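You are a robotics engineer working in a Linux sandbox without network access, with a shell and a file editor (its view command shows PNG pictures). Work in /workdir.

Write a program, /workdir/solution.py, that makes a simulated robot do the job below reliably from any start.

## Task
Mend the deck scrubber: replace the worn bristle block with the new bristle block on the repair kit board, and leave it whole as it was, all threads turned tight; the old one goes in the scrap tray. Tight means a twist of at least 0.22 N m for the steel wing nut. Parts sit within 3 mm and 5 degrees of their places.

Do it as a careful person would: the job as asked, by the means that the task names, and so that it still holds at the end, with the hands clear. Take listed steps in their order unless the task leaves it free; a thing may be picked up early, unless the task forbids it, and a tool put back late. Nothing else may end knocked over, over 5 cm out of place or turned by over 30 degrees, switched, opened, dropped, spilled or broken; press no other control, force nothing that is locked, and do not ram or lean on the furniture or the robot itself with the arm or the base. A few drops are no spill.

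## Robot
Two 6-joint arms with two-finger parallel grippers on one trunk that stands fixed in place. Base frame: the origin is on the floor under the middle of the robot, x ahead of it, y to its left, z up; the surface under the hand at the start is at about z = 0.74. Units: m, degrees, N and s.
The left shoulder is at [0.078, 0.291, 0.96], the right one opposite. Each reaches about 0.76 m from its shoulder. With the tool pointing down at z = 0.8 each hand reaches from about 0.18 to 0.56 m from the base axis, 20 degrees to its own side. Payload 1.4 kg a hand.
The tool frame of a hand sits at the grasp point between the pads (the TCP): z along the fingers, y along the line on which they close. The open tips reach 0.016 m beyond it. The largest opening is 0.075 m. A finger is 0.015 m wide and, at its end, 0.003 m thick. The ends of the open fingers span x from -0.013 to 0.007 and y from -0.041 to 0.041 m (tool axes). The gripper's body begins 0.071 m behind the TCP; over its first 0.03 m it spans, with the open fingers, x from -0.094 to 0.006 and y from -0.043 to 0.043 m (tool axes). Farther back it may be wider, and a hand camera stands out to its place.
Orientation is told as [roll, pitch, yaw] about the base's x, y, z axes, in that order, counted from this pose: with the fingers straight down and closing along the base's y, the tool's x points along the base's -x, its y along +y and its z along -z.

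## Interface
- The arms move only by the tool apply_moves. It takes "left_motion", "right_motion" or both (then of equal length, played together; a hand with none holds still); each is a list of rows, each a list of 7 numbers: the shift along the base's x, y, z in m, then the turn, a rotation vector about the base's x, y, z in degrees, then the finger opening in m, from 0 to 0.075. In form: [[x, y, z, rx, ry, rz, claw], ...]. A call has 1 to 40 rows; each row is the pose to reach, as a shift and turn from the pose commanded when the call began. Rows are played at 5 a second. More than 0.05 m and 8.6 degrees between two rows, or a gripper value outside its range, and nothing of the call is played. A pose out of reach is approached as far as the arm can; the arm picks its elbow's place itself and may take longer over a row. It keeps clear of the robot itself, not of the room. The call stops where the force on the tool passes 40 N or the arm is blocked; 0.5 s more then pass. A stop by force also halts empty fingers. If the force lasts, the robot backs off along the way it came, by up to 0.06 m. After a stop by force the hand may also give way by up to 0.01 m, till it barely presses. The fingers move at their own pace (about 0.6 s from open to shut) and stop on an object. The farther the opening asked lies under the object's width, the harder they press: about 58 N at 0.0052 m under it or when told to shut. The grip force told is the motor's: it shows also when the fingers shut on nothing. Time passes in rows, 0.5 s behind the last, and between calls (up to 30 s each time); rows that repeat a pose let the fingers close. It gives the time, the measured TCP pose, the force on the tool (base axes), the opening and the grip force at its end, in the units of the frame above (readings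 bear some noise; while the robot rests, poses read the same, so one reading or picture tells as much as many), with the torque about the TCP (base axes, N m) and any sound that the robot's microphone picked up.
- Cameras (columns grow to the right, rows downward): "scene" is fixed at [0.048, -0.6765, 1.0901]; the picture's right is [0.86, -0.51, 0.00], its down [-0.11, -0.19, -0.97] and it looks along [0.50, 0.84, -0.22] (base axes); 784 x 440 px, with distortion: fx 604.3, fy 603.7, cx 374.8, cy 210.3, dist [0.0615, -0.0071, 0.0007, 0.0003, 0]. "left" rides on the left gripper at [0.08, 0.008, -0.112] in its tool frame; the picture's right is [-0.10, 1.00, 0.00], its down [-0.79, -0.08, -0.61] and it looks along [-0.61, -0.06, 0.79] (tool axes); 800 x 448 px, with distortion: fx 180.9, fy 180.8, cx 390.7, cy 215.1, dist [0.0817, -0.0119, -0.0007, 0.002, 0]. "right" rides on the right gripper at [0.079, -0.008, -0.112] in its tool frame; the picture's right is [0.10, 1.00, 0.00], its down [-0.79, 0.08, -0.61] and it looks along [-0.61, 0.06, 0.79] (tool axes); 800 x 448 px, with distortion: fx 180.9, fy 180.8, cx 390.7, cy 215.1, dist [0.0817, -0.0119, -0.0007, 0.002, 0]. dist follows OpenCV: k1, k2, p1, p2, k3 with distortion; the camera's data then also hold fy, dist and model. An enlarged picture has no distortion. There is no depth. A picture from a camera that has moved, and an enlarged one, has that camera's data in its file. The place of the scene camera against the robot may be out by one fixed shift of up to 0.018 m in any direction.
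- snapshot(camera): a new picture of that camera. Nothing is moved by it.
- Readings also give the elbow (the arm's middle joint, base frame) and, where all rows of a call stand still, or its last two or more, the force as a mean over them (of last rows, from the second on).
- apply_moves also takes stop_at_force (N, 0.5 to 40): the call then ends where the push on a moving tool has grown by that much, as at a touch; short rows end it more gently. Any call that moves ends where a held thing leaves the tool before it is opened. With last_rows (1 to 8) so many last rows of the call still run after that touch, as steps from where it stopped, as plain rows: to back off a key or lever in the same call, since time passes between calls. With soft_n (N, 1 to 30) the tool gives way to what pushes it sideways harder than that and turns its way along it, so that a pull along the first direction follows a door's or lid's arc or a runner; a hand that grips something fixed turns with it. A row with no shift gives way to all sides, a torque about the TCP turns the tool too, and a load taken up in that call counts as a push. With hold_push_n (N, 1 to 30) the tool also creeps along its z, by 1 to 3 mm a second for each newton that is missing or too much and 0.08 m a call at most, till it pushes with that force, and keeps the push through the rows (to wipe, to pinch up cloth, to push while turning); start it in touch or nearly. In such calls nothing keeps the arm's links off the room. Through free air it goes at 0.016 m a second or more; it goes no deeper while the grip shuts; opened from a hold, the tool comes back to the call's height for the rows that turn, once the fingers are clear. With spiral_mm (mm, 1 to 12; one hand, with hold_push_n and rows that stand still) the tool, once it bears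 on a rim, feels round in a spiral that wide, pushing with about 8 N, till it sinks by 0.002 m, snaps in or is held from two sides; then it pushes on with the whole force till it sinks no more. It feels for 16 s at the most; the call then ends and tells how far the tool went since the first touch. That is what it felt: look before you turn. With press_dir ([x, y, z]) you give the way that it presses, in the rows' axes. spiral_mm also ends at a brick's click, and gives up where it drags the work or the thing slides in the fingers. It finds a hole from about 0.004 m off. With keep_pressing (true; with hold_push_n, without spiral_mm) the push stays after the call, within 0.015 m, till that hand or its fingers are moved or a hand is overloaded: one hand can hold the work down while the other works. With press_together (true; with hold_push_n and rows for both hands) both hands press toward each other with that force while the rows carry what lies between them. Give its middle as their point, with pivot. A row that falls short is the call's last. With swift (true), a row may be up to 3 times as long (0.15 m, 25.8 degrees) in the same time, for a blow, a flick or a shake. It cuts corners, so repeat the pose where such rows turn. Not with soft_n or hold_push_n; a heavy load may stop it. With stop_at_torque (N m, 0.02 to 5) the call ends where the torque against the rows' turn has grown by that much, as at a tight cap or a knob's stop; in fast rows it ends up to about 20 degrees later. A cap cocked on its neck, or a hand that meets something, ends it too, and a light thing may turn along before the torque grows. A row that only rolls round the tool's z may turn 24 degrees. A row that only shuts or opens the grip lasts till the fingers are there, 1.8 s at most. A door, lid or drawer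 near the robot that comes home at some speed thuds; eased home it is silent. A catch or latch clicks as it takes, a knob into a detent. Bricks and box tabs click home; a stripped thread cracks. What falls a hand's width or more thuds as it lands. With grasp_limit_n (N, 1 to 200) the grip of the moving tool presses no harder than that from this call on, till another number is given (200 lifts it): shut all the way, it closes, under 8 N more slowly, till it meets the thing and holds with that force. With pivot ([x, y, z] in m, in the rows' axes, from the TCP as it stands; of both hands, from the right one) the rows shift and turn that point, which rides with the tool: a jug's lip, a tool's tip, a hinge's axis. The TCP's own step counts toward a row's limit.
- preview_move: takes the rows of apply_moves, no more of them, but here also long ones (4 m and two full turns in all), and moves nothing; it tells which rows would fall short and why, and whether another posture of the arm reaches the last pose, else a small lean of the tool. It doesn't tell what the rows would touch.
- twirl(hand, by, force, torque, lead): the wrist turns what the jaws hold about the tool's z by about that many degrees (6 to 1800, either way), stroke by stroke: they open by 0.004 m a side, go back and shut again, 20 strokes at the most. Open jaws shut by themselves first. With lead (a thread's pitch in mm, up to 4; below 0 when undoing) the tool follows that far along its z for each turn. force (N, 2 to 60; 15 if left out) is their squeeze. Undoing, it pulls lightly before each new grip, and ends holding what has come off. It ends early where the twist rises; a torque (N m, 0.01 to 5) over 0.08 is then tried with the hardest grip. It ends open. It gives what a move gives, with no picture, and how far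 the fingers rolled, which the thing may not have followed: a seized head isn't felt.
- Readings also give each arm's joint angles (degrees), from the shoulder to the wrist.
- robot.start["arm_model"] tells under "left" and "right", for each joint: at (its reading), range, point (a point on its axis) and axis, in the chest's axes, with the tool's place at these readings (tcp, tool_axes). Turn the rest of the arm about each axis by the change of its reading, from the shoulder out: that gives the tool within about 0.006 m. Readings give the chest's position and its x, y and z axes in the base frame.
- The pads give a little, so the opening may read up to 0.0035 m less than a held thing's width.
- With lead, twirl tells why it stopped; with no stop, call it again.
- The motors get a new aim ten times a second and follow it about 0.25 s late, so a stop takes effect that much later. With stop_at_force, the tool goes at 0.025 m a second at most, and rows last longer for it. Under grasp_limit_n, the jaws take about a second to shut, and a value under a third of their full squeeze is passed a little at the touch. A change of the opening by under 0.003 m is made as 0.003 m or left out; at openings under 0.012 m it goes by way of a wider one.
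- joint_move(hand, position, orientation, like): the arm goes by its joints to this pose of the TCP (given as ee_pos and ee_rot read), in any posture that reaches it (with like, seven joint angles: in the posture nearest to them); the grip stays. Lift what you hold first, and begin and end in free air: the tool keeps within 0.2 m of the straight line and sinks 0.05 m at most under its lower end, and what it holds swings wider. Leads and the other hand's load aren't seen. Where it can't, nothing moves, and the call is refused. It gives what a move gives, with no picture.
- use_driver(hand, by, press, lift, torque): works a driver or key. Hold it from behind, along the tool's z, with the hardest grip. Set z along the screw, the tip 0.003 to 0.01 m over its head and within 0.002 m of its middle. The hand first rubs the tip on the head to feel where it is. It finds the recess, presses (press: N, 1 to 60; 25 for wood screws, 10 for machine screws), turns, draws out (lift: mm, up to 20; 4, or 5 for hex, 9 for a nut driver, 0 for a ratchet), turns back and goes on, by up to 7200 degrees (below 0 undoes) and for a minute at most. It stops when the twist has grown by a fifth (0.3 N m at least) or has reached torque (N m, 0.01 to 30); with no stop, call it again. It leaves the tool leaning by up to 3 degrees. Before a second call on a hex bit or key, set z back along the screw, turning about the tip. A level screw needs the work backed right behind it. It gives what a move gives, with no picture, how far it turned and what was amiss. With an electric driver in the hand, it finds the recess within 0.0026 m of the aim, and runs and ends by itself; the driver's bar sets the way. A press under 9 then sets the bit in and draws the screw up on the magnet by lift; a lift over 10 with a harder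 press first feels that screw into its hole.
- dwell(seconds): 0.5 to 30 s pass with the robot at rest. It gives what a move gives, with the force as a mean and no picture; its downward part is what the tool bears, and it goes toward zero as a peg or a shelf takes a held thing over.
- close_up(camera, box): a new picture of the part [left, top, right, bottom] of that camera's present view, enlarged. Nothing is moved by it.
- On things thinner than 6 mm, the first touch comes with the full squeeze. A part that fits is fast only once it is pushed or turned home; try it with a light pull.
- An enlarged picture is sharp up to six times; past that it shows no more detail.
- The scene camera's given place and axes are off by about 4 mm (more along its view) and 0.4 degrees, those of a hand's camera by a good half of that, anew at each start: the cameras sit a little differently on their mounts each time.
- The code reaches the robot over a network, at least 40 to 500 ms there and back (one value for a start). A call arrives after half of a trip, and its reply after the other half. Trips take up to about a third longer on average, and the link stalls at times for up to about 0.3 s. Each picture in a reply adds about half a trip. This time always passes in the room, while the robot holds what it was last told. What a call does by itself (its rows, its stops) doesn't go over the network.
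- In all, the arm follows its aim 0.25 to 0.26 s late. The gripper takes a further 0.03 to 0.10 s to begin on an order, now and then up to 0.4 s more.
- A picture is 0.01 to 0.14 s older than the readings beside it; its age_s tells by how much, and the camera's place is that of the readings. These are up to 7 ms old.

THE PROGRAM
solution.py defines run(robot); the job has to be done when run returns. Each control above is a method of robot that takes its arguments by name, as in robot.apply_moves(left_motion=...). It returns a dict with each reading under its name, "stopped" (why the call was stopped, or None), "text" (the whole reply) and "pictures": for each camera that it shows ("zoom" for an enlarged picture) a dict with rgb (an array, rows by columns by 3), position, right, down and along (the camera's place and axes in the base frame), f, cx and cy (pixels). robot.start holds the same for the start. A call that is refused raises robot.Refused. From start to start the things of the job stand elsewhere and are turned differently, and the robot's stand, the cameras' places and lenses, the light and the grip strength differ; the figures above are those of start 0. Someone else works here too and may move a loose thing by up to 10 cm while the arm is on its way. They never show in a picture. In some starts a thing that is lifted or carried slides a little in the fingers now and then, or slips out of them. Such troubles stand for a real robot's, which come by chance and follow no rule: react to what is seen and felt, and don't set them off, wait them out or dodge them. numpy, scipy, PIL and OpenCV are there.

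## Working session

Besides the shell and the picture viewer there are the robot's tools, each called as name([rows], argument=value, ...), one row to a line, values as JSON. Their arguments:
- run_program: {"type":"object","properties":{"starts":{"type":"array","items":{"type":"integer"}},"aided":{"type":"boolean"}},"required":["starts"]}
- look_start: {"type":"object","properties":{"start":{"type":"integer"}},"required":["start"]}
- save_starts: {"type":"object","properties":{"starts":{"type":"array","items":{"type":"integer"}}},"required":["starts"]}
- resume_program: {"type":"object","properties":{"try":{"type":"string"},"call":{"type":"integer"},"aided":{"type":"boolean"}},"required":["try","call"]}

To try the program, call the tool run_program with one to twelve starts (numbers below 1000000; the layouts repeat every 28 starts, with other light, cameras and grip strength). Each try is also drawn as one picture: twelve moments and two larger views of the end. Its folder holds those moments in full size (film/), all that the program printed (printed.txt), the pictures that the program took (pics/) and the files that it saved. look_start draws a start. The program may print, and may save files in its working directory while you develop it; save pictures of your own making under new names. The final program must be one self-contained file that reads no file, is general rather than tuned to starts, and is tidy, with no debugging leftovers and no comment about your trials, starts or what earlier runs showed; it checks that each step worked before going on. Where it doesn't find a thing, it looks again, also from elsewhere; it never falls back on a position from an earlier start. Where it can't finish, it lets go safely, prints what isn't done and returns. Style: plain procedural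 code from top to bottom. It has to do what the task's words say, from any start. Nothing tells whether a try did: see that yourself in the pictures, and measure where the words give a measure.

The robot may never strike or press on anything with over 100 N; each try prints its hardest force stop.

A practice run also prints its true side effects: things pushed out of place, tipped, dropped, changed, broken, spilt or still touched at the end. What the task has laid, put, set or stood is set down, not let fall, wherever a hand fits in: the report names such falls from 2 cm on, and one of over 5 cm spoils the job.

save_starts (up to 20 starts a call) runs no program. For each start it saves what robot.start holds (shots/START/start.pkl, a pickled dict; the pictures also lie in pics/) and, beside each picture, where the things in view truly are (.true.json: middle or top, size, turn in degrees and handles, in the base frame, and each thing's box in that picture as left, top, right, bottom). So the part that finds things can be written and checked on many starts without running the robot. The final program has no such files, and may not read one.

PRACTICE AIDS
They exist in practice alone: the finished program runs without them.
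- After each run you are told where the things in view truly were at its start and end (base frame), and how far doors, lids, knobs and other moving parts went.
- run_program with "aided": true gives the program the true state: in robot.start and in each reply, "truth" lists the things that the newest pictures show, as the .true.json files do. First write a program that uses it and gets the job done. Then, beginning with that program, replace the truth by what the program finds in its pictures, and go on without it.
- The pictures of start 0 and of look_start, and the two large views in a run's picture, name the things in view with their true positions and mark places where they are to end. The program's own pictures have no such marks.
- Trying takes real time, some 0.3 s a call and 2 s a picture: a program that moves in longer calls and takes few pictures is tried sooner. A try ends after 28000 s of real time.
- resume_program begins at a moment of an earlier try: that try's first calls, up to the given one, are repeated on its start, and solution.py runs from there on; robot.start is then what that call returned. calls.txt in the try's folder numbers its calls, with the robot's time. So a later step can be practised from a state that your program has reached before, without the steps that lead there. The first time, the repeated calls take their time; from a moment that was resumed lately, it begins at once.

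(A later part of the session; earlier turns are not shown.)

```bash
cd /workdir/dev/s; cat f0_carry.py f1_nut.py
```

```text
# ---------------------------------------------------------------- carrying

def take(hand, part, grip, box, spread, put_away=None):
    """Note that the hand holds a part by this grip, how to see it there, and how to get rid of it after a mishap."""
    hand.load, hand.width, hand.grip, hand.held, part.fixed = part, opening(hand), grip, inverse(grip), False
    hand.box, hand.spread, hand.put_away = box, spread, put_away


def holding(hand, T):
    """The tool pose that has the held part at T."""
    return T @ inverse(hand.held)


def see_load(hand):
    """Measure how the part sits in the fingers; it may have slid down or swung about them."""
    part, view, now = hand.load, picture(hand, hand.box), true_pose(hand)
    T, score = see(hand, view, part, around(now @ hand.held, 2), hand.spread)
    if score < 0.5:
        swings = [place(*FINGERTIP) @ pose(rotation([0, angle, 0])) @ place(*np.negative(FINGERTIP)) for angle in (-15, 0, 15)]
        guesses = [raised(now @ swing @ hand.held, -drop) for swing in swings for drop in (0, 5, 10, 16)]
        T = see(hand, view, part, [T] + guesses, hand.spread)[0]
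        T, score = see(hand, view, part, around(T, 2) + [raised(T, 3), raised(T, -3)], hand.spread)
    if score < 0.3:
        raise Trouble('the %s does not show in the fingers' % part.name)
    note('   held', part.name, untwist(inverse(now @ hand.held) @ T), 'all', untwist(hand.grip @ inverse(now) @ T), 'w', opening(hand), 'at', T[:3, 3], score)  # DBG
    if score > 0.43 or np.linalg.norm(T[:3, 3] - part.pose[:3, 3]) > 8:
        hand.held = inverse(now) @ T
    part.pose = now @ hand.held


def check_grip(hand):
    """A part that has slid far in the fingers cannot be fitted; it has to be put down and taken anew."""
    if abs(opening(hand) - hand.width) > 1.2 or np.abs(untwist(hand.grip @ hand.held) / (9, 9, 9, 15, 15, 15)).max() > 1:
        raise Trouble('the %s has slid in the fingers' % hand.load.name)


def lift(hand, height, over_holder=True):
    """Raise the held part, level, until all of it is about this high; under a load the joints trail by a good deal."""
    part, goal = hand.load, level(hand.load.pose, height)
    corners = np.vstack([body.points for body in part.shape])
    for _ in range(5):
        move(hand, holding(hand, goal), step=4)
        if over_holder:
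            align(hand, picture(hand, WORK_VIEW))
        see_load(hand)
        if carry(part.pose, corners)[:, 2].min() > height - 3.5:
            return
        correct(hand, 0.7)
    raise Trouble('the %s does not come up' % part.name)


def haul(hand, *places):
    """Carry the held part through these poses in short legs, with an eye on it, and go back a leg if it meets something."""
    part = hand.load
    for T in places:
        legs = [leg @ hand.held for leg in way(hand, holding(hand, level(part.pose, T[2, 3])), holding(hand, T), 30)]
        for number, leg in enumerate(legs, 1 - len(legs)):
            before = hand.goal
            inject(hand)  # DBG
            if move(hand, holding(hand, leg), step=15) or np.linalg.norm(shortfall(hand)[:2]) > 10:
                show(hand, 'MET')  # DBG
                move(hand, before)
                raise Trouble('the %s has met something on its way' % part.name)
            correct(hand, 0.3)
            if number % 2 == 0:
                see_load(hand)


def lower(hand):
    """Go down until the held part bears on something."""
    pushes = []
    for _ in range(22):
        stopped = move(hand, raised(hand.goal, -3))
        pushes.append(hand.job.reply[hand.name + '_ft_force'][2])
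        if stopped or pushes[-1] > max(pushes[0], 0) + 7 or difference(read_pose(hand), hand.command)[2] < -5:
            break
    show(hand, 'lowered %s' % pushes)  # DBG


def set_down(hand, spot, claw):
    part = hand.load
    hand.trim[2], hand.put_away = 0, None
    move(hand, holding(hand, raised(spot, 4)), step=5)
    lower(hand)
    note('   set down', part.name, untwist(part.pose))  # DBG
    part.pose = level(part.pose, spot[2, 3])
    release(hand, claw, 55)
    T, score = see(hand, picture(hand, WORK_VIEW), part, around(part.pose, 4), (5, 5, 5, 2, 2, 8))
    if score < 0.33 or np.linalg.norm(T[:3, 3] - part.pose[:3, 3]) > 16:
        raise lose(part, 'does not lie where it was put')


def let_go(hand):
    """After a mishap: put away what the hand holds, or at least put it down, then open the hand and take it up."""
    with suppress(Trouble):
        if hand.load and hand.put_away:
            hand.put_away(hand.job)
    with suppress(Trouble):
        if hand.load:
            hand.load.lost, hand.trim[2] = True, 0
            lower(hand)
    hand.load = None
    if hand.claw == 0:
        jaws(hand, min(opening(hand) + 10, 75))
    with suppress(Trouble):
        rise(hand)


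# ---------------------------------------------------------------- the wing nut
# Its angle is that of the wing which points to the blocks, and grows as it is undone.

PITCH, NUT_FREE, NUT_HEIGHT, WING, HUB = 1.25, 35.5, 45, 2.8, 15.4
THREAD, WING_TORQUE, HUB_TORQUE = 2200, 0.75, {1: 1.5, -1: 1.15}
ON_STUD_SPREAD, NUT_GRIP = (1.5, 1.5, 2, 0.1, 0.1, 10), tool((0, -14, 12), -90, 10)


def wing_grip(job, angle):
    """The near wing between the fingertips; the hand can go right round the stud like this."""
    return place(*job.nut_middle, yaw=angle) @ tool((-14, 0, 12), 0, job.nut_lean)


def hub_grip(job, angle):
    """The hub between the fingertips, so that they drive the wings like a fork."""
    return place(*job.nut_middle, yaw=angle) @ tool((-2, 0, 2), 0, 40, at=TIP_CORNER)


def choose_nut_hand(job):
    for job.nut_lean in (7, 10, 13, 16):
        for hand in job.hands:
            if ease(hand, *[raised(wing_grip(job, angle), 12) for angle in (-98, -45, 0, 45, 78)]) > 30:
                return hand
    raise Trouble('the wing nut is out of reach')


def wind_to(job, angle):
    """Note that the nut has turned to this angle."""
    job.turned += angle - job.nut_angle
    job.nut_middle[2] = np.clip(job.nut_middle[2] + (angle - job.nut_angle) * PITCH / 360, NUT_SEAT, NUT_FREE)
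    job.nut_angle = angle
    job.parts['wing nut'].pose = place(z=job.nut_middle[2], yaw=angle + 90)


def see_wings(job, hand):
    """Look at the nut on the stud. Tells by how much its angle differs from what was thought."""
    wind_to(job, job.nut_angle)
    nut, view = job.parts['wing nut'], look(hand)
    T = see(hand, view, nut, [nut.pose @ place(yaw=turn) for turn in range(0, 180, 12)], ON_STUD_SPREAD, (6, 4, 3, 2))[0]
    T, score = see(hand, view, nut, around(T, 1.5) + [T @ place(yaw=-7), T @ place(yaw=7)], ON_STUD_SPREAD, (4, 3, 2, 2))
    if score < 0.35 or np.linalg.norm(T[:2, 3]) > 5:
        raise lose(nut, 'does not show on the stud')
    change = wrap(heading(T) - heading(nut.pose), 180)
    job.nut_middle += (T[:3, 3] - (0, 0, 1) - job.nut_middle) * (0.7, 0.7, 0.25)
    wind_to(job, job.nut_angle + change)
    return change


def hand_angle(T):
    return wrap(heading(T) + 180)


def resistance(hand, sense):
    return -sense * hand.job.reply[hand.name + '_moment'][2]


def grip_nut(job, sense):
    """Grip the nut for a stroke: by a wing, or if that has just stalled and there is room for it, by the hub."""
    hand = job.nut_hand

    def choice():
        job.nut_angle = wrap(job.nut_angle + 8 + 10 * sense, 180) - 8 - 10 * sense
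        return hub_grip if job.effort == 'stalled' and -63 < sense * job.nut_angle < 42 else wing_grip

    for _ in range(6):
        grip = choice()
        hand.claw = 22 if grip is hub_grip else 13
        travel(hand, raised(grip(job, min(job.nut_angle, 83)), 24))
        change = see_wings(job, hand)
        if abs(change) < 10 and choice() is grip and grasp(hand, grip(job, min(job.nut_angle, 83)), HUB if grip is hub_grip else WING):
            hand.width = opening(hand)
            return grip
    raise Trouble('the fingers do not get hold of the wing nut')


def wind(job, grip, end, limit):
    """Turn the hand about the stud to `end`. Tells whether the nut withstood the torque `limit`, or pried the fingers apart."""
    hand = job.nut_hand
    sense, wary = np.sign(end - hand_angle(hand.goal)), 0
    trail = []  # DBG
    while sense * (end - hand_angle(hand.goal)) > 1:
        angle = hand_angle(hand.goal)
        if wary <= 0 and abs(resistance(hand, sense)) < 0.3 * limit and abs(end - angle) > 20:
            rows = np.linspace(angle, end, int(abs(end - angle) / (6 if grip is wing_grip else 3)) + 2)[1:]
            wary = 3 * move(hand, *[grip(job, row) for row in rows], stop_at_torque=0.33 * limit)
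        elif move(hand, grip(job, angle + np.clip(end - angle, -2.5, 2.5))):
            return True
        else:
            wary -= 1
        trail.append('%.0f:%.0f/%.2f/%.1f%s' % (hand_angle(hand.goal), hand_angle(true_pose(hand)), resistance(hand, sense), opening(hand), job.reply.get('sound') or ''))  # DBG
        pried = grip is wing_grip and opening(hand) > hand.width + 1.1
        if resistance(hand, sense) > (0.25 if pried else limit):
            note('stroke STALL', grip.__name__, 'from', job.nut_angle, 'turned', job.turned, 'level', job.nut_middle, 't', job.reply['time'], ' '.join(trail))  # DBG
            return True
    note('stroke', grip.__name__, 'from', job.nut_angle, 'turned', job.turned, 'level', job.nut_middle, 't', job.reply['time'], ' '.join(trail))  # DBG
    return False


def holds_fast(job):
    """A tight nut withstands the way back too, unlike one that has caught on a block. It is then turned tight again."""
    hand = job.nut_hand
    angle, reached = hand_angle(hand.goal), resistance(hand, -1)
    return wind(job, wing_grip, angle + 27, max(0.7 * reached, 0.35)) and wind(job, wing_grip, angle - 10, WING_TORQUE)


def stroke(job, sense):
    """Grip the nut, turn it on and let go. Tells whether it is tight.

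    Near their seat the wings may catch on the corners of the blocks, and then need the stronger grip."""
    hand = job.nut_hand
    grip, tight = grip_nut(job, sense), False
    if grip is wing_grip:
        stalled = wind(job, grip, 90 * sense - 8, WING_TORQUE)
        tight = sense < 0 and stalled and job.effort and job.nut_angle - hand_angle(hand.goal) < 30 and holds_fast(job)
        job.effort = 'stalled' if stalled else None
    else:
        wind(job, grip, sense * min(sense * job.nut_angle + 65, 69), HUB_TORQUE[sense])
        job.effort = 'forced'
    reached = hand_angle(true_pose(hand))
    wind_to(job, reached if grip is wing_grip else reached - sense * min(20, abs(reached - job.nut_angle)))
    hand.goal = grip(job, reached)
    release(hand, 22 if grip is hub_grip else 13, 24)
    return tight


def unscrew(job):
    """Turn the nut until its thread has run out and its wings stand along the bar."""
    fly(job.nut_hand, raised(wing_grip(job, -90), 50))
    see_wings(job, job.nut_hand)
    progress = []
    while job.turned < THREAD + 70 or abs(wrap(job.nut_angle - 85, 180)) > 12:
        progress.append(job.turned)
        if len(progress) > 30 or len(progress) > 5 and progress[-1] < progress[-6] + 20:
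            raise Trouble('the wing nut does not come loose')
        stroke(job, 1)
    job.turned -= 200


def tighten(job):
    """Turn the nut down until it is tight. If it binds high up on the stud it sits askew, and is turned back first."""
    fly(job.nut_hand, raised(wing_grip(job, 80), 50))
    see_wings(job, job.nut_hand)
    for _ in range(25):
        if job.effort and job.nut_middle[2] > NUT_SEAT + 4:
            job.effort = None
            stroke(job, 1)
        elif stroke(job, -1):
            note('TIGHT angle', job.nut_angle, 'turned', job.turned, 'level', job.nut_middle)  # DBG
            return
    raise Trouble('the wing nut does not get tight')


def on_stud(nut):
    return np.linalg.norm(nut.pose[:2, 3]) < 3 and nut.pose[2, 3] < STUD_TOP - 0.9


def find_nut(job):
    nut = job.parts['wing nut']
    if nut.lost:
        find(job.nut_hand, nut, by_edges, *[place(z=job.nut_middle[2], yaw=turn) for turn in range(0, 180, 15)])


def nut_spot(job):
    """A place for the nut that is out of the way of the bar and the blocks."""
    return place(-25, 60, PLATE_TOP) if job.slot < 0 else place(-68, 170, 0)


def pick_nut(job):
    """Take the nut by its far wing, which leaves it in the camera's sight, and lift it higher than the stud."""
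    hand, nut = job.nut_hand, job.parts['wing nut']
    hand.claw = 13
    for height in (50, 24, 24, 24):
        nut.pose = place(*nut.pose[:3, 3], wrap(heading(nut.pose) - 75, 180) + 75)
        fly(hand, raised(nut.pose @ NUT_GRIP, height))
        guesses = [guess @ place(yaw=turn) for guess in around(nut.pose, 3) for turn in (-12, 0, 12)]
        T, score = see(hand, look(hand), nut, guesses, (4, 4, 0.3, 0.1, 0.1, 10))
        if score < 0.4:
            raise lose(nut, 'is not where it was')
        nut.pose = level(T, nut.pose[2, 3])
        if height < 50 and grasp(hand, nut.pose @ NUT_GRIP, WING):
            take(hand, nut, NUT_GRIP, TIP_VIEW, (3, 3, 3, 3, 3, 3))
            lift(hand, NUT_HEIGHT)
            hand.put_away = lay_nut_aside
            return
    raise Trouble('the fingers do not get hold of the wing nut')


def lay_nut_aside(job):
    hand, nut = job.nut_hand, job.parts['wing nut']
    lift(hand, NUT_HEIGHT)
    haul(hand, place(-25, nut.pose[1, 3], NUT_HEIGHT), level(nut_spot(job), 34))
    set_down(hand, nut_spot(job), 13)


def take_nut_off(job):
    nut = job.parts['wing nut']
    find_nut(job)
    if on_stud(nut):
        unscrew(job)
        checkpoint(job, 'unscrew')  # DBG
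    if np.linalg.norm(nut.pose[:3, 3] - nut_spot(job)[:3, 3]) > 10:
        pick_nut(job)
        lay_nut_aside(job)


def set_nut_on_stud(job):
    hand, nut = job.nut_hand, job.parts['wing nut']
    over = place(z=STUD_TOP + 4)
    pick_nut(job)
    haul(hand, place(-25, 0, NUT_HEIGHT), place(z=NUT_HEIGHT))
    for _ in range(4):
        check_grip(hand)
        for _ in range(3):
            settle(hand, holding(hand, over), 0.4)
            look(hand)
            see_load(hand)
            if np.linalg.norm(nut.pose[:2, 3]) < 0.7:
                break
        move(hand, holding(hand, place(z=NUT_FREE - 2)), step=1.5)
        look(hand)
        see_load(hand)
        if on_stud(nut):
            return release(hand, 13, 24)
        lift(hand, NUT_HEIGHT)
    raise Trouble('the wing nut does not go onto the stud')


def put_nut_back(job):
    find_nut(job)
    if not on_stud(job.parts['wing nut']):
        set_nut_on_stud(job)
        checkpoint(job, 'nut_on')  # DBG
    tighten(job)
```

```bash
cd /workdir/dev/s; cat f2_bar.py f3_blocks.py f9_run.py x_dbg.py
```

```text
# ---------------------------------------------------------------- the clamp bar
# In its place the blocks leave room for the fingers only at its ends, and it is too heavy to be carried by one end.
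# So its left end is raised over the stud and swung out about the right pin; there it can be taken by its middle.
# A stance is the bar's swing and pitch about that pin, and the lean of the fingers against the bar, which pivots between them.

BAR_MIDDLE, BAR_WIDTH, BAR_HEIGHT, BAR_SPREAD = tool((0, 0, 3.5), -90, 15), 21.5, 41, (5, 5, 5, 4, 8, 4)
END_PINCH, PAD = (0, 118, 7), (0.5, 0, 13.5)
SWING, OVER_STUD, RESTING, SLANTED, UPRIGHT = 20, 13, -3.5, 38, 20


def swung(swing, pitch):
    return place(0, -PIN_Y, BAR_SEAT, swing) @ pose(rotation([pitch, 0, 0])) @ place(0, PIN_Y)


def end_grip(lean):
    return tool(END_PINCH, -90, lean, at=PAD)


def stance_of(bar):
    along = bar.pose[:3, 1]
    swing = np.degrees(np.arctan2(-along[0], along[1]))
    return np.array([swing, np.degrees(np.arcsin(along[2])), SLANTED if swing < 12 else UPRIGHT])


def unrolled(bar):
    swing, pitch, _ = stance_of(bar)
    return place(*bar.pose[:3, 3], swing) @ pose(rotation([pitch, 0, 0]))


def on_pin(bar):
    x, y, z = carry(bar.pose, (0, -PIN_Y, 0))
    return np.hypot(x, y + PIN_Y) < 6 and z < 29.5


def in_place(bar):
    return np.abs(carry(bar.pose, [(0, -PIN_Y, 0), (0, PIN_Y, 0)]) - [(0, -PIN_Y, BAR_SEAT), (0, PIN_Y, BAR_SEAT)]).max() < 6


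def note_bar(bar, T):
    bar.pose, bar.lost = T @ place(yaw=180 * (T[1, 1] < 0)), False
    bar.fixed = in_place(bar)
    if bar.fixed:
        bar.pose = swung(0, 0)


def see_bar(job, height=70):
    hand, bar = job.left, job.parts['clamp bar']
    bar.fixed = False
    fly(hand, within_reach(hand, raised(unrolled(bar) @ BAR_MIDDLE, height)))
    T, score = see(hand, look(hand), bar, around(bar.pose, 5), BAR_SPREAD, (14, 8, 5, 3, 2))
    if score < 0.55:
        raise lose(bar, 'is not where it was')
    note_bar(bar, T)


def find_bar(job):
    bar = job.parts['clamp bar']
    if bar.lost:
        find(job.left, bar, by_colour, swung(0, 0))
        note_bar(bar, bar.pose)


def take_bar_end(job):
    """Take the bar's end so lightly that its other end stays down. Gives the stance in which it was taken."""
    hand, bar = job.left, job.parts['clamp bar']
    stance = stance_of(bar)
    goal, hand.claw = raised(unrolled(bar) @ end_grip(stance[2]), 0 if bar.fixed else -1 - 11 * abs(bar.pose[2, 0])), 33
    for height in (60, 24, 24, 24):
        fly(hand, raised(goal, height))
        look(hand)
        if height < 60 and grasp(hand, goal, BAR_WIDTH + 1, 22):
            show(hand, 'bar end %s' % untwist(bar.pose))  # DBG
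            take(hand, bar, end_grip(stance[2]), WORK_VIEW, BAR_SPREAD)
            return stance
    raise Trouble('the fingers do not get hold of the clamp bar')


def guide_bar(job, first, last, step):
    """Lead the held end of the bar about the right pin, from one stance to another."""
    hand = job.left
    slide = np.linalg.norm(carry(true_pose(hand), PAD) - (0, -PIN_Y, BAR_SEAT)) - END_PINCH[1] - PIN_Y
    stances = np.linspace(first, last, 2 if first is last else 5)[1:]
    hand.held = inverse(end_grip(last[2]))
    stopped = move(hand, *[swung(swing, pitch) @ place(y=np.clip(slide, -3, 2)) @ end_grip(lean) for swing, pitch, lean in stances], step=step, turn=3)
    show(hand, 'guide %s %.1f' % (np.array(last), slide))  # DBG
    if stopped or np.linalg.norm(shortfall(hand)[:2]) > 10:
        raise Trouble('the clamp bar does not swing freely')


def hold_bar_at(job, stance):
    look(job.left)
    for _ in range(2):
        guide_bar(job, stance, stance, 4)
        correct(job.left, 0.45)


def swing_bar(job, swing):
    """Raise the bar's left end higher than the stud and swing it to this angle. Gives the stance it then has."""
    stance = take_bar_end(job)
    high, there = (stance[0], OVER_STUD, SLANTED), (swing, OVER_STUD, SLANTED)
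    guide_bar(job, stance, high, 4)
    hold_bar_at(job, high)
    for first, last in zip(np.linspace(high, there, 4), np.linspace(high, there, 4)[1:]):
        guide_bar(job, first, last, 8)
    return there


def swing_bar_out(job):
    hand = job.left
    guide_bar(job, swing_bar(job, SWING), (SWING, RESTING + 1, UPRIGHT), 5)
    hand.trim[2] = 0
    lower(hand)
    release(hand, 35, 30)
    job.parts['clamp bar'].pose = swung(SWING, RESTING) @ pose(rotation([0, -9, 0]))


def swing_bar_in(job):
    hand, bar = job.left, job.parts['clamp bar']
    high, half, low = swing_bar(job, 0), (0, 6, SLANTED), (0, -0.8, SLANTED)
    for _ in range(3):
        for above, below in ((high, half), (half, low)):
            hold_bar_at(job, above)
            guide_bar(job, above, below, 3)
        if bar.pose[2, 3] < BAR_SEAT + 6:
            bar.pose = swung(0, 0)
            return release(hand, 30, 50)
        guide_bar(job, low, high, 4)
    raise Trouble('the clamp bar does not go down over the stud')


def pick_bar(job):
    """Take the bar by its middle and lift it higher than the pins."""
    hand, bar = job.left, job.parts['clamp bar']
    for hand.claw in (35, 29, 29):
        see_bar(job, 24)
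        if grasp(hand, unrolled(bar) @ BAR_MIDDLE, BAR_WIDTH):
            take(hand, bar, BAR_MIDDLE, LOW_VIEW, BAR_SPREAD, lay_bar_aside)
            see_load(hand)
            return lift(hand, BAR_HEIGHT)
    raise Trouble('the fingers do not get hold of the clamp bar')


def lay_bar_aside(job):
    hand, spot = job.left, place(-77, 0, 0)
    if hand.load.pose[2, 3] < BAR_HEIGHT - 3:
        lift(hand, BAR_HEIGHT)
    haul(hand, level(spot, BAR_HEIGHT))
    set_down(hand, spot, 35)


def hang_bar_on_pin(job):
    hand, bar = job.left, job.parts['clamp bar']
    over = swung(SWING, 0)
    pick_bar(job)
    haul(hand, level(over, BAR_HEIGHT))
    for _ in range(4):
        check_grip(hand)
        for _ in range(4):
            settle(hand, holding(hand, level(over, 38)))
            look(hand)
            see_load(hand)
            miss = carry(bar.pose, (0, -PIN_Y, 0)) - (0, -PIN_Y, 38)
            note('   hole', miss)  # DBG
            if np.linalg.norm(miss * (1, 1, 0.25)) < 1.3:
                break
        move(hand, holding(hand, raised(over, 3)), step=2)
        look(hand)
        see_load(hand)
        if on_pin(bar):
            move(hand, holding(hand, swung(SWING, RESTING)), step=3)
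            release(hand, 35, 40)
            bar.pose = swung(SWING, RESTING) @ pose(rotation([0, -9, 0]))
            return
        lift(hand, BAR_HEIGHT)
    raise Trouble('the clamp bar does not go onto its pin')


def take_bar_off(job):
    bar = job.parts['clamp bar']
    find_bar(job)
    if not bar.fixed:
        see_bar(job)
    if on_pin(bar) and stance_of(bar)[0] < SWING - 3:
        swing_bar_out(job)
        see_bar(job)
    if carry(bar.pose, (0, -PIN_Y, 0))[0] > -55 or bar.pose[2, 3] > 5:
        pick_bar(job)
        lay_bar_aside(job)


def put_bar_back(job):
    bar = job.parts['clamp bar']
    find_bar(job)
    see_bar(job)
    if not on_pin(bar):
        hang_bar_on_pin(job)
        see_bar(job)
    if on_pin(bar) and not in_place(bar):
        swing_bar_in(job)
        see_bar(job)
    if not in_place(bar):
        raise Trouble('the clamp bar is not in its place')


# ---------------------------------------------------------------- the bristle blocks

LEANS = (20, 25, 30, 35, 40, 45)
BLOCK_WIDTH, BLOCK_LENGTH, BLOCK_SPREAD, HELD_SPREAD = 32.2, 58.6, (5, 5, 6, 1, 1, 8), (4, 3, 4, 3, 5, 3)
MOUTH_X, CLEAR_X, WORN_HEIGHT, NEW_HEIGHT, STAND = -31, -54, 45, 27, place(-38, -205)


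def block_grip(yaw, lean):
    return tool((9, 0, 15.5), yaw, lean)


def in_slot(job, x, z=0):
    return place(x, job.slot, PLATE_TOP + z)


def entered(job, block):
    """Whether a block lies in the slot or at its mouth."""
    x, y, z = block.pose[:3, 3]
    return x > MOUTH_X - 6 and abs(y - job.slot) < 8 and z < PLATE_TOP + 9 and abs(heading(block.pose)) < 15


def slot_ease(job, hand, lean):
    return ease(hand, *[in_slot(job, x, z) @ block_grip(0, lean) for x, z in ((SEATED_X + 10, 0), (SEATED_X, 45), (CLEAR_X, 35))])


def easiest(options):
    """The first of the options at which the arm is at ease, or else the best of them."""
    option = max(options, key=lambda option: min(options[option], 42))
    if options[option] < 25:
        raise Trouble('a block is out of reach')
    return option


def take_block_in_slot(job, hand, block):
    grip, hand.claw = block_grip(0, easiest({lean: slot_ease(job, hand, lean) for lean in LEANS})), 41
    for height in (48, 24, 24, 24):
        fly(hand, raised(block.pose @ grip, height))
        view = look(hand)
        if not block.fixed:
            block.pose = see(hand, view, block, around(block.pose, 3), (6, 2, 1, 1, 1, 3))[0]
        if height < 48 and grasp(hand, block.pose @ grip, BLOCK_WIDTH, 18):
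            take(hand, block, grip, WORK_VIEW, HELD_SPREAD)
            hand.held = inverse(true_pose(hand)) @ block.pose
            return
    raise Trouble('the fingers do not get hold of the %s' % block.name)


def slide(job, hand, x, z):
    """Slide the held block along its slot, and ease off if it jams."""
    before = hand.goal
    stopped = move(hand, holding(hand, in_slot(job, x, z)), step=4)
    show(hand, 'slide %d' % x)  # DBG
    if stopped or abs(shortfall(hand)[0]) > 13:
        move(hand, before)
        raise Trouble('the %s jams in the slot' % hand.load.name)


def draw_out(job, hand):
    """Draw the held block out of the slot and clear of the holder."""
    block = hand.load
    for x, z in ((14, 0.5), (-6, 2), (MOUTH_X, 4)):
        if x < block.pose[0, 3]:
            slide(job, hand, x, z)
            correct(hand, 0.4)
    jaws(hand, 0)
    for _ in range(4):
        look(hand)
        see_load(hand)
        if block.pose[0, 3] < -24:
            return move(hand, holding(hand, in_slot(job, CLEAR_X, 12)))
        correct(hand, 0.4)
        slide(job, hand, MOUTH_X, 2)
    raise Trouble('the %s does not slide out' % block.name)


def claw_for(yaw):
    return 72 if yaw % 180 else 48


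def comfort(job, hand, block, T, yaw, lean):
    """The arm's ease at a grip on a block that lies at T; 0 if the open hand or its camera would come too near to anything."""
    goal = T @ block_grip(yaw, lean)
    fingers = np.vstack([body.points for body in finger_shape(claw_for(yaw))])
    body = [(x, y, z) for x in (-94, -40, 6) for y in (-43, 0, 43) for z in (-71, -100)]
    camera = [(x, y, z) for x in (40, 70, 98) for y in (-28, 0, 28) for z in (-95, -130)]
    points = carry(goal, np.vstack([fingers, body, camera]))
    gaps = [(carry(inverse(other.pose), points) @ body.planes[:, :3].T + body.planes[:, 3]).max(1).min()
            for other in job.parts.values() if other is not block and not other.lost for body in other.shape]
    return ease(hand, goal, raised(goal, 52)) if min(*gaps, points[:, 2].min() - TABLE_TOP) > 3 else 0


def block_grips(job, hand, block):
    return {(yaw, lean): comfort(job, hand, block, block.pose, yaw, lean) for lean in LEANS for yaw in (0, 180, 90, -90)}


def find_block(job, hand, block):
    if block.lost:
        find(hand, block, by_colour, *[in_slot(job, x) for x in range(MOUTH_X, 38, 6)])


def still_there(hand, block):
    """Look at a block from close by. Tells whether it lies about where it was thought to."""
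    view = picture(hand, WORK_VIEW)
    T, merit = nearby(hand, view, block, block.pose)
    T, score = see(hand, view, block, around(T, 2.5), BLOCK_SPREAD, (8, 5, 3, 2))
    note('   merit', merit)  # DBG
    if merit < 0.2 or score < 0.35:
        raise lose(block, 'is not where it was')
    shift, block.pose = np.linalg.norm(difference(block.pose, T)), T
    return shift < 20


def pick_block(job, hand, block, plan, put_away):
    """Take a block that lies free, by the grip that `plan` chooses."""
    for _ in range(3):
        yaw, lean = plan(job)
        note('plan', yaw, lean, heading(job.stand), job.regrip)  # DBG
        grip, hand.claw = block_grip(yaw, lean), claw_for(yaw)
        fly(hand, within_reach(hand, raised(block.pose @ grip, 80)))
        if not still_there(hand, block):
            continue
        travel(hand, raised(block.pose @ grip, 52))
        if not still_there(hand, block):
            continue
        correct(hand, 0.8)
        move(hand, raised(block.pose @ grip, 28), step=8)
        if grasp(hand, block.pose @ grip, BLOCK_LENGTH if yaw % 180 else BLOCK_WIDTH):
            take(hand, block, grip, WORK_VIEW, HELD_SPREAD, put_away)
            return see_load(hand)
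    raise Trouble('the fingers do not get hold of the %s' % block.name)


def see_tray(job, view, T):
    """Where near T the tray shows in a view, and the merit of that."""
    tray = job.parts['scrap tray']
    for reach, step, turns in ((150, 10, range(-90, 90, 15)), (12, 2, range(-12, 13, 3))):
        T, merit = search(view, TRAY, T, screens(job.left, view, tray), reach, step, turns)
    note('tray', untwist(T), merit)  # DBG
    record(job.left, view, 'tray', {tray.name: T}, merit)  # DBG
    return place(*T[:3, 3], wrap(heading(T), 180)), merit


def find_tray(job):
    tray = job.parts['scrap tray']
    for view, there in views_of(job.left, tray):
        T, merit = see_tray(job, view, place(*there[:3, 3]))
        if merit > 0.5:
            tray.pose, tray.lost = T, False
            return
    raise Trouble('the scrap tray is nowhere to be seen')


def in_tray(job, block):
    corners = carry(inverse(job.parts['scrap tray'].pose) @ block.pose, block.shape[0].points)
    return (np.abs(corners) < (78, 63, 20)).all()


def lay_in_tray(job):
    hand, worn, tray = job.left, job.left.load, job.parts['scrap tray']
    along_hand = place(yaw=-hand_angle(hand.grip))
    lift(hand, WORN_HEIGHT, worn.pose[1, 3] < 80)
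    if worn.pose[1, 3] < 150:
        haul(hand, place(CLEAR_X, 165, WORN_HEIGHT) @ along_hand)
        T, merit = see_tray(job, picture(hand, WIDE_VIEW), tray.pose)
        if merit > 0.5 and np.linalg.norm(T[:2, 3] - tray.pose[:2, 3]) > 35:
            tray.pose = T
    spot = raised(tray.pose, TRAY_FLOOR) @ along_hand
    haul(hand, level(spot, WORN_HEIGHT - 3))
    set_down(hand, spot, min(75, hand.width + 14))


def scrap_worn_block(job):
    hand, worn = job.left, job.parts['worn block']
    find_tray(job)
    find_block(job, hand, worn)
    if entered(job, worn):
        take_block_in_slot(job, hand, worn)
        draw_out(job, hand)
        hand.put_away = lay_in_tray
        lay_in_tray(job)
    elif not in_tray(job, worn):
        pick_block(job, hand, worn, lambda job: easiest(block_grips(job, hand, worn)), lay_in_tray)
        lay_in_tray(job)
    find_tray(job)
    if not in_tray(job, worn):
        raise Trouble('the worn block is not in the tray')


def plan_new_block(job):
    """A grip on the new block that serves for the slot; or else one by which it can be stood, better turned, beside the holder."""
    hand, block = job.right, job.parts['new block']
    grips = block_grips(job, hand, block)
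    direct = {(0, lean): min(grips[0, lean], slot_ease(job, hand, lean)) for lean in LEANS}
    for bend in (34, 26):
        job.stand, job.regrip = STAND, max(direct.values()) < bend
        if not job.regrip:
            return easiest(direct)
        for turn in sorted(range(-150, 151, 15), key=abs):
            job.stand = STAND @ place(yaw=turn)
            for grip in grips:
                if grips[grip] > bend and comfort(job, hand, block, job.stand, *grip) > bend:
                    return grip
    raise Trouble('the new block is out of reach')


def stand_new_block(job):
    """Stand the new block on the board beside the holder."""
    hand, block = job.right, job.parts['new block']
    if entered(job, block):
        draw_out(job, hand)
    if block.pose[1, 3] > -150 and block.pose[0, 3] < -35:
        haul(hand, place(CLEAR_X, -180, NEW_HEIGHT))
    haul(hand, level(job.stand, NEW_HEIGHT))
    set_down(hand, job.stand, min(75, hand.width + 14))


def bring_to_slot(job):
    hand, block = job.right, job.parts['new block']
    for y, box in ((min(block.pose[1, 3], -185), None), (-150, WIDE_VIEW), (job.slot, WORK_VIEW)):
        haul(hand, place(CLEAR_X, y, NEW_HEIGHT))
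        check_grip(hand)
        if box:
            look(hand, box)
    for x, z in ((CLEAR_X + 10, 8), (MOUTH_X, 5)):
        settle(hand, holding(hand, in_slot(job, x, z)), 0.8)
        look(hand)
        see_load(hand)
        check_grip(hand)
    move(hand, holding(hand, in_slot(job, MOUTH_X, -1)), step=2)
    jaws(hand, 0, 15)


def push_home(job):
    hand, block = job.right, job.parts['new block']
    for x in (-20, -10, 0, 15, 30):
        if x > block.pose[0, 3]:
            slide(job, hand, x, -1)
    move(hand, holding(hand, in_slot(job, SEATED_X + 10, -1)), step=4)
    show(hand, 'home')  # DBG
    look(hand)
    see_load(hand)
    hand.goal = true_pose(hand)
    release(hand, 41, 48)
    T, score = see(hand, look(hand), block, around(block.pose, 2), (4, 1, 1, 1, 1, 1))
    if score < 0.35 or np.abs(T[:3, 3] - in_slot(job, SEATED_X)[:3, 3] - (0.5, 0, 0)).max() > 2:
        raise Trouble('the new block is not home')
    block.pose, block.fixed, block.lost = in_slot(job, SEATED_X), True, False


def fit_new_block(job):
    hand, block = job.right, job.parts['new block']
    find_block(job, hand, block)
    if entered(job, block):
        take_block_in_slot(job, hand, block)
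        return push_home(job)
    for _ in range(4):
        pick_block(job, hand, block, plan_new_block, stand_new_block)
        lift(hand, max(NEW_HEIGHT, block.pose[2, 3] + 8), False)
        if not job.regrip:
            bring_to_slot(job)
            return push_home(job)
        stand_new_block(job)
    raise Trouble('the new block cannot be turned to face the slot')


# ---------------------------------------------------------------- the job

def get_ready(job):
    """Find the scrubber with both hands, and the slot with the worn block."""
    new_part(job, 'board', BOARD, place())
    new_part(job, 'holder', HOLDER, place(), True)
    new_part(job, 'clamp bar', BAR, place(z=BAR_SEAT), True)
    new_part(job, 'wing nut', NUT, place(z=NUT_SEAT))
    new_part(job, 'scrap tray', TRAY, place(20, 220)).lost = True
    new_part(job, 'new block', NEW_BLOCK, place(20, -220)).lost = True
    for slot in SLOTS:
        new_part(job, slot, NEW_BLOCK, place(SEATED_X, slot, PLATE_TOP), True)
    shares = np.zeros(len(SLOTS))
    for hand in job.hands:
        park(hand)
    for hand in job.hands:
        jaws(hand, 75)
        calibrate(hand)
        view = find_holder(hand)
        shares += [brass(view, slot) for slot in SLOTS]
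        park(hand)
    note('brass', shares)  # DBG
    job.slot = SLOTS[shares.argmin()]
    new_part(job, 'worn block', WORN_BLOCK, job.parts.pop(job.slot).pose, True)
    job.nut_hand = choose_nut_hand(job)
    note('nut hand', job.nut_hand.name, job.nut_lean)  # DBG


def attempt(job, step):
    """Do a step with one hand while the other keeps away. After a mishap, the step starts over from what is then seen."""
    hand = job.right if step is fit_new_block else job.nut_hand if step in (take_nut_off, put_nut_back) else job.left
    for tries_left in range(6, -1, -1):
        try:
            park(job.left if hand is job.right else job.right)
            if hand.lost:
                find_holder(hand)
            return step(job)
        except Trouble as trouble:
            note('TROUBLE', trouble, job.reply['time'])  # DBG
            checkpoint(job, 'trouble%d' % CALLS[0])  # DBG
            let_go(hand)
            if not tries_left:
                raise


def run(robot):
    job = SimpleNamespace(robot=robot, reply=robot.start, parts={}, stand=STAND, regrip=False,
                          nut_middle=np.array([0, 0, NUT_SEAT]), nut_angle=-90, turned=0, effort=None)
    job.left, job.right = job.hands = new_hand(job, 'left', 1), new_hand(job, 'right', -1)
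    steps = [take_nut_off, take_bar_off, scrap_worn_block, fit_new_block, put_bar_back, put_nut_back]
    job = resumed(robot, job); steps = steps[job.next:]  # DBG
    try:
        if not RESUME:  # DBG
         get_ready(job)
        while steps:
            note('=====', steps[0].__name__, job.reply['time'])  # DBG
            attempt(job, steps[0])
            job.next += 1; checkpoint(job, steps[0].__name__)  # DBG
            steps.pop(0)
    except Trouble as trouble:
        note('GIVEN UP', trouble)  # DBG
        print('Not done, because %s: %s.' % (trouble, ', '.join(step.__name__.replace('_', ' ') for step in steps)))
    except Exception: dump(); raise  # DBG
    for hand in job.hands:
        with suppress(Trouble):
            park(hand)
    dump()  # DBG


import pickle
np.set_printoptions(precision=2, suppress=True, linewidth=170)
LOG = []; RAW = []; CALLS = [0]; RESUME = None
NOTES = open('notes.txt', 'w') if 'glob' not in dir() else None
def note(*a):
    print(*[(round(float(v), 2) if isinstance(v, (float, np.floating)) else v) for v in a], file=NOTES, flush=True)
def record(hand, view, tag='', over={}, score=None):
    job = hand.job
    if 'png' not in view: view['png'] = cv2.imencode('.jpg', view['rgb'], [cv2.IMWRITE_JPEG_QUALITY, 97, cv2.IMWRITE_JPEG_SAMPLING_FACTOR, cv2.IMWRITE_JPEG_SAMPLING_FACTOR_444])[1]
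    parts = {k: (over.get(k, true_pose(hand) @ hand.held if p is hand.load else p.pose).copy(), p.fixed) for k, p in job.parts.items()}
    LOG.append(dict(tag=tag, hand=hand.name, png=view['png'], view={k: view[k] for k in ('f', 'cx', 'cy', 'frame', 'position', 'right', 'down', 'along') if k in view}, mount=hand.mount, w=opening(hand),
                    score=view.get('score', 0) if score is None else score, parts=parts, t=job.reply['time'], load=hand.load and hand.load.name, call=CALLS[0]))
    print('      #%d c%d t%.0f' % (len(LOG) - 1, CALLS[0], job.reply['time']), file=NOTES, flush=True)
def raw(hand):
    r = hand.job.reply
    RAW.append(dict(hand=hand.name, call=CALLS[0], cmd=hand.command.copy(), r={k: v for k, v in r.items() if k not in ('pictures', 'truth')}))
    if r.get('sound') or r['stopped'] and 'torque' not in r['stopped']: note('EVENT', CALLS[0], r['time'], r.get('sound'), r['stopped'])
def dump():
    pickle.dump(RAW, open('raw.pkl', 'wb')); pickle.dump(LOG, open('log.pkl', 'wb'))
def scene_shot(job, P, w, tag):
    if not hasattr(job, 'sc'): job.sc = {k: v for k, v in job.robot.snapshot(camera='scene')['pictures']['scene'].items() if k != 'rgb'}
    c = carry(inverse(camera_pose(job.sc)) @ holder_frame(job.left), P); u, v = project(job.sc, c); k = job.sc['f'] * w / c[2] / 2
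    r = job.robot.close_up(camera='scene', box=[int(x) for x in (max(0, u - k), max(0, v - k * .56), min(784, u + k), min(440, v + k * .56))])
    job.n = getattr(job, 'n', 0) + 1
    cv2.imwrite(f's{job.n:03d}_{tag}.png', r['pictures']['zoom']['rgb'][..., ::-1]); return r
def show(hand, tag=''):
    r = hand.job.reply; n = hand.name; R = holder_frame(hand)[:3, :3]
    note(tag, 't', r['time'], 'tip', carry(true_pose(hand), FINGERTIP), 'yaw', wrap(heading(true_pose(hand)) + 180), 'lag', R.T @ difference(read_pose(hand), hand.command)[:3], 'F', R.T @ r[n + '_ft_force'], 'w', opening(hand), r[n + '_finger_force'], r['stopped'] or '', r.get('sound') or '')
class Counting:
    def __init__(self, robot): self.r = robot; self.Refused = robot.Refused; self.start = robot.start
    def __getattr__(self, name):
        def call(**k):
            CALLS[0] += 1
            return getattr(self.r, name)(**k)
        return call
def checkpoint(job, tag):
    robot, reply = job.robot, job.reply; job.robot = None; job.reply = {k: v for k, v in reply.items() if k != 'pictures'}
    funs = [getattr(h, 'put_away', None) for h in job.hands]
    for h, fn in zip(job.hands, funs): h.put_away = fn and fn.__name__
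    pickle.dump((job, CALLS[0]), open(f'cp_{tag}.pkl', 'wb')); job.robot, job.reply = robot, reply
    for h, fn in zip(job.hands, funs): h.put_away = fn
    note('CHECKPOINT', tag, 'call', CALLS[0], 't', reply['time'])
INJECT = None; DROP = {}
def inject(hand):
    if not INJECT: return
    job = hand.job
    if not DROP:
        rng = np.random.default_rng(int(abs(np.sum(job.robot.start['pictures']['scene']['rgb'][::7, ::7].astype(int)))) + INJECT[0] if 'pictures' in job.robot.start and 'scene' in job.robot.start['pictures'] else INJECT[0])
        for name, (p, lo, hi) in INJECT[1].items(): DROP[name] = int(rng.integers(lo, hi + 1)) if rng.random() < p else -1
        note('DROP PLAN', DROP)
    name = hand.load.name
    if name in DROP:
        DROP[name] -= 1
        if DROP[name] == -1:
            note('INJECTED DROP', name, untwist(hand.load.pose))
            w = (opening(hand) + 6) / 1000
            job.robot.apply_moves(**{hand.name + '_motion': [[0] * 6 + [w]] * 3})
            job.reply = job.robot.apply_moves(**{hand.name + '_motion': [[0] * 7] * 4})
def resumed(robot, job):
    if not RESUME:
        job.robot = Counting(robot); job.next = 0
        return job
    job, CALLS[0] = pickle.load(open(f'/workdir/runs/{RESUME[0]}/cp_{RESUME[1]}.pkl', 'rb')); job.robot = Counting(robot)
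    for h in job.hands: h.put_away = getattr(h, 'put_away', None) and globals()[h.put_away]
    note('restored', job.reply['time'], robot.start['time']); return job
def tru(job, name, cam='scene'):
    r = job.robot.snapshot(camera=cam)
    return [(carry(inverse(holder_frame(job.left)), np.array(t['centre']) * 1000), t['yaw'], t.get('tilt')) for t in r['truth'] if t['name'] == name]
```

```bash
cd /workdir/dev/s; cat n.sh mk.sh ed.py rw.py ov.py pre.py; ls /workdir/runs | tail -20; for r in $(ls /workdir/runs | grep ^038); do echo == $r; grep -E "TROUBLE|GIVEN|BLOCKED|MISSED|MET|EVENT" /workdir/runs/$r/notes.txt | cut -c1-200; done
```

```text
#!/bin/bash
# n.sh run [from-regex] [width]
sed -n "/${2:-.}/,\$p" /workdir/runs/$1/notes.txt | grep -v '^      #\|^look\|^see wing\|descend\|^stroke wing\|^see \|merit' | cut -c1-${3:-190}
#!/bin/bash
# mk.sh [run tag] [extra files]
cd /workdir/dev/s; cat a_math.py b_model.py c_vision.py d_arm.py e_find.py f[0-9]_*.py x_dbg.py > /workdir/solution.py
if [ -n "$1" ] && [ ! -f "$1" ]; then echo "RESUME = ('$1', '$2')" >> /workdir/solution.py; grep "CHECKPOINT $2 " /workdir/runs/$1/notes.txt; shift; shift; fi
for f in "$@"; do cat $f >> /workdir/solution.py; done
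python3 -m py_compile /workdir/solution.py
import re
def rep(s,a,b):
    assert s.count(a)==1,(s.count(a),a)
    return s.replace(a,b)
def repdef(s,name,new):
    m=re.search(r'^def %s\(.*?(?=^def |^# ---|^[A-Z][A-Z_, ]* = |\Z)'%name,s,re.S|re.M); assert m,name
    return s[:m.start()]+(new.strip('\n')+'\n\n\n' if new else '')+s[m.end():]
class F:
    def __init__(s,name): s.n=name; s.s=open('/workdir/dev/s/'+name).read()
    def rep(s,a,b): s.s=rep(s.s,a,b); return s
    def d(s,name,new): s.s=repdef(s.s,name,new); return s
    def __enter__(s): return s
    def __exit__(s,t,*a):
        if t is None: open('/workdir/dev/s/'+s.n,'w').write(s.s.rstrip('\n')+'\n\n\n')
exec(open('/workdir/dev/s/pre.py').read())
R=pickle.load(open(f'/workdir/runs/{sys.argv[1]}/raw.pkl','rb')); a,b=int(sys.argv[2]),int(sys.argv[3])
for e in R:
    if a<=e['call']<=b:
        r=e['r']; n=e['hand']; p=np.array(r[n+'_ee_pos'])*1000
        extra=[l for l in r['text'].split('\n') if not l.startswith(('left_','right_','time','chest'))]
        print(e['call'],r['time'],n,'pos',p,'rot',r[n+'_ee_rot'],'lag',e['cmd'][:3,3]-p,'F',r[n+'_ft_force'],'w',r[n+'_gripper_width'],r[n+'_finger_force'],'q' if len(sys.argv)>4 else '',r[n+'_joint angles'] if len(sys.argv)>4 else '',' '.join(extra)[:200])
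exec(open('/workdir/dev/s/pre.py').read())
log=load(sys.argv[1]); idx=[int(i) for i in sys.argv[2:]]
sheet([label(draw(view_of(log[i]),scene_of(log[i])),f"{i} {log[i]['hand']} {log[i]['tag']} t={log[i]['t']} {log[i]['score']:.2f}") for i in idx],min(2,len(idx)))
import glob, sys, time, json
for f in ['a_math.py','b_model.py','c_vision.py','d_arm.py','e_find.py']+sorted(glob.glob('/workdir/dev/s/f[0-9]_*.py'))+['x_dbg.py']:
    exec(open(f if f[0]=='/' else '/workdir/dev/s/'+f).read())
def load(run): return pickle.load(open(glob.glob(f'/workdir/runs/{run}/log.pkl')[0],'rb'))
def view_of(e):
    v=dict(e['view']); v['rgb']=cv2.imdecode(e['png'],1); return v
def shape_of(k): return {'holder':HOLDER,'board':BOARD,'clamp bar':BAR,'wing nut':NUT,'worn block':WORN_BLOCK,'scrap tray':TRAY}.get(k,NEW_BLOCK)
def scene_of(e,frame=None,without=None):
    frame=e['view']['frame'] if frame is None else frame
    return [(shape_of(k),frame@p[0]) for k,p in e['parts'].items() if k!=without]+[(finger_shape(e['w'],1.5),e['mount'])]
def draw(view, scene, scale=1):
    im = cv2.resize(view['rgb'][..., ::-1], None, fx=scale, fy=scale, interpolation=cv2.INTER_CUBIC)
    for i, (shape, T) in enumerate(scene):
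        if shape is TRAY: shape=[solid(b.points) for b in shape]
        if not any(b.edges for b in shape): continue
        P, _ = outline(view, shape, T, scene[:i] + scene[i + 1:], gap=3)
        col = [(0, 255, 0), (255, 255, 0), (255, 0, 255), (0, 255, 255)][i % 4]
        for u, v in (project(view, carry(T, P)) + 0.5) * scale - 0.5:
            im[int(round(v)):int(round(v)) + scale, int(round(u)):int(round(u)) + scale] = col
    return im
def sheet(ims,cols,out='/tmp/m.png',width=None):
    ims=list(ims); width=width or ims[0].shape[1]; h=int(ims[0].shape[0]*width/ims[0].shape[1])
    ims=[cv2.resize(i,(width,h),interpolation=cv2.INTER_AREA) for i in ims]
    while len(ims)%cols: ims.append(np.zeros_like(ims[0]))
    cv2.imwrite(out,np.vstack([np.hstack(ims[i:i+cols]) for i in range(0,len(ims),cols)]))
def label(im,t):
    im=np.ascontiguousarray(im); cv2.putText(im,str(t),(3,16),0,0.55,(0,0,0),3); cv2.putText(im,str(t),(3,16),0,0.55,(0,255,255),1); return im
037_start19
037_start20
037_start21
037_start24
037_start3
037_start4
037_start5
037_start6
038_start12
038_start17
038_start19
038_start21
038_start23
038_start24
038_start25
038_start26
038_start27
038_start3
038_start37
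038_start39
== 038_start12
TROUBLE the right hand has lost sight of the holder 590.6
== 038_start17
TROUBLE a block is out of reach 419.9
TROUBLE the left hand has lost sight of the holder 425.5
TROUBLE the left hand has lost sight of the holder 437.0
TROUBLE the left hand has lost sight of the holder 448.4
TROUBLE the left hand has lost sight of the holder 459.8
TROUBLE the fingers do not get hold of the new block 536.2
TROUBLE the fingers do not get hold of the new block 549.0
== 038_start19
== 038_start21
MET t 693.6 tip [ 10.98 -34.02  58.96] yaw -86.52 lag [0. 0. 0.] F [-15.87  11.04   0.  ] w 3.0 57.5  
TROUBLE the wing nut has met something on its way 695.0
BLOCKED [ 16.16 -22.42  -0.24  -6.24  -5.01   2.74] dth: 0.0406 right_finger_force: 0.1 right_joint angles: [-6.8, -6.8, 0.0, 110.3, 70.2, 88.0, -6.6] right_elbow: [0.0492, -0.2992, 1.222] left joints
BLOCKED [ 10.47 -18.71   2.64  -5.    -3.51   2.6 ] width: 0.0406 right_finger_force: 0.0 right_joint angles: [-6.8, -6.8, 0.0, 110.3, 70.2, 88.0, -6.6] right_elbow: [0.0492, -0.2992, 1.222] left join
TROUBLE the left hand does not get where it has to go 713.9
BLOCKED [ 14.94 -20.09  -0.78  -5.78  -4.68   2.55] dth: 0.0406 right_finger_force: 0.1 right_joint angles: [-6.8, -6.8, 0.0, 110.3, 70.2, 88.0, -6.6] right_elbow: [0.0492, -0.2992, 1.222] left joints
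BLOCKED [ 15.53 -19.4    2.2   -5.2   -3.84   2.6 ] width: 0.0406 right_finger_force: 0.1 right_joint angles: [-6.8, -6.8, 0.0, 110.3, 70.2, 88.0, -6.6] right_elbow: [0.0492, -0.2992, 1.222] left join
TROUBLE the left hand does not get where it has to go 717.4
BLOCKED [ 17.16 -21.13   2.68  -5.02  -4.11   2.63] width: 0.0406 right_finger_force: 0.1 right_joint angles: [-6.8, -6.8, 0.0, 110.3, 70.2, 88.0, -6.6] right_elbow: [0.0492, -0.2992, 1.222] left join
BLOCKED [ 15.74 -20.46   2.91  -5.11  -4.16   2.57] width: 0.0406 right_finger_force: 0.1 right_joint angles: [-6.8, -6.8, 0.0, 110.3, 70.2, 88.0, -6.6] right_elbow: [0.0492, -0.2992, 1.222] left join
TROUBLE the left hand does not get where it has to go 720.6
BLOCKED [ 16.73 -22.05  -3.73  -6.41  -5.42   2.82] dth: 0.0406 right_finger_force: 0.0 right_joint angles: [-6.8, -6.8, 0.0, 110.3, 70.2, 88.0, -6.6] right_elbow: [0.0492, -0.2992, 1.222] left joints
BLOCKED [ 13.82 -20.83  -2.93  -6.18  -5.11   2.54] idth: 0.0406 right_finger_force: 0.0 right_joint angles: [-6.8, -6.8, 0.0, 110.3, 70.2, 88.0, -6.6] right_elbow: [0.0492, -0.2992, 1.222] left joint
TROUBLE the left hand does not get where it has to go 724.5
BLOCKED [ 114.7  -140.44   51.16  -54.1   -76.77   89.04] dth: 0.0406 right_finger_force: 0.0 right_joint angles: [-6.8, -6.8, 0.0, 110.3, 70.2, 88.0, -6.6] right_elbow: [0.0492, -0.2992, 1.222] left 
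TROUBLE the left hand does not get where it has to go 727.5
BLOCKED [ 122.5  -145.73   49.1   -58.46  -79.87   89.85] dth: 0.0406 right_finger_force: 0.0 right_joint angles: [-6.8, -6.8, 0.0, 110.3, 70.2, 88.0, -6.6] right_elbow: [0.0492, -0.2992, 1.222] left 
TROUBLE the left hand does not get where it has to go 729.1
GIVEN UP the left hand does not get where it has to go
BLOCKED [ 46.33  74.75 127.97 -28.54 -97.62 111.75] dth: 0.0406 right_finger_force: 0.2 right_joint angles: [-6.8, -6.8, 0.0, 110.3, 70.2, 88.0, -6.6] right_elbow: [0.0492, -0.2992, 1.222] left joints
== 038_start23
== 038_start24
TROUBLE the left hand has lost sight of the holder 485.2
TROUBLE a block is out of reach 494.6
TROUBLE the left hand has lost sight of the holder 642.2
TROUBLE the clamp bar is not where it was 651.0
== 038_start25
TROUBLE the new block is not where it was 465.2
== 038_start26
== 038_start27
EVENT 494 664.3 None stopped in row 8 (left hand): the held thing left the tool; the commanded pose is now the measured one
TROUBLE the clamp bar slipped out of the fingers 664.3
== 038_start3
TROUBLE the right hand has lost sight of the holder 25.7
TROUBLE a block is out of reach 452.5
TROUBLE the left hand has lost sight of the holder 463.9
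TROUBLE the left hand has lost sight of the holder 475.9
TROUBLE the left hand has lost sight of the holder 488.9
TROUBLE the left hand has lost sight of the holder 652.7
== 038_start37
TROUBLE the new block is not home 783.3
TROUBLE the left hand has lost sight of the holder 816.9
BLOCKED [ 7.31 -0.19  3.93 -0.51  0.64 70.4 ] ch, approached as far as the arm can: row 14 (row 14: joint 4 at its end (1 is at the shoulder); short by 0.002 m and 4.0 degrees) right joints allow a tu
TROUBLE the right hand does not get where it has to go 983.8
BLOCKED [ 2.99 -2.84  2.78 -1.62  1.42 88.03] ach, approached as far as the arm can: row 12 (row 12: joint 4 at its end (1 is at the shoulder); short by 0.003 m and 7.0 degrees) right joints allow a t
TROUBLE the right hand does not get where it has to go 990.5
BLOCKED [ 8.91 -4.53  5.98 -0.68 -0.16 80.68] h, approached as far as the arm can: row 13 (row 13: joint 4 at its end (1 is at the shoulder); short by 0.003 m and 7.0 degrees) right joints allow a tur
TROUBLE the right hand does not get where it has to go 997.6
BLOCKED [  0.06  -5.37   3.25  -1.86   1.76 109.32]  reach, approached as far as the arm can: row 9 (row 9: joint 4 at its end (1 is at the shoulder); short by 0.003 m and 7.0 degrees) right joints al
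TROUBLE the right hand does not get where it has to go 1003.1
BLOCKED [ 6.12 -6.03  6.97 -0.96  0.41 94.16] h, approached as far as the arm can: row 11 (row 11: joint 4 at its end (1 is at the shoulder); short by 0.003 m and 7.0 degrees) right joints allow a tur
TROUBLE the right hand does not get where it has to go 1009.4
BLOCKED [  4.11  -7.1    6.8   -1.41   0.42 104.37] ach, approached as far as the arm can: row 9 (row 9: joint 4 at its end (1 is at the shoulder); short by 0.002 m and 4.0 degrees) right joints allow
TROUBLE the right hand does not get where it has to go 1015.1
BLOCKED [  9.21 -11.51  10.44   0.2   -1.14 114.89] f reach, approached as far as the arm can: row 8 (row 8: joint 4 at its end (1 is at the shoulder); short by 0.002 m and 7.0 degrees) right joints a
TROUBLE the right hand does not get where it has to go 1021.4
GIVEN UP the right hand does not get where it has to go
== 038_start39
TROUBLE the fingers do not get hold of the new block 524.9
TROUBLE the fingers do not get hold of the new block 531.5
TROUBLE the clamp bar is not where it was 601.1
TROUBLE the left hand has lost sight of the holder 610.3
TROUBLE the clamp bar is not where it was 618.6
```

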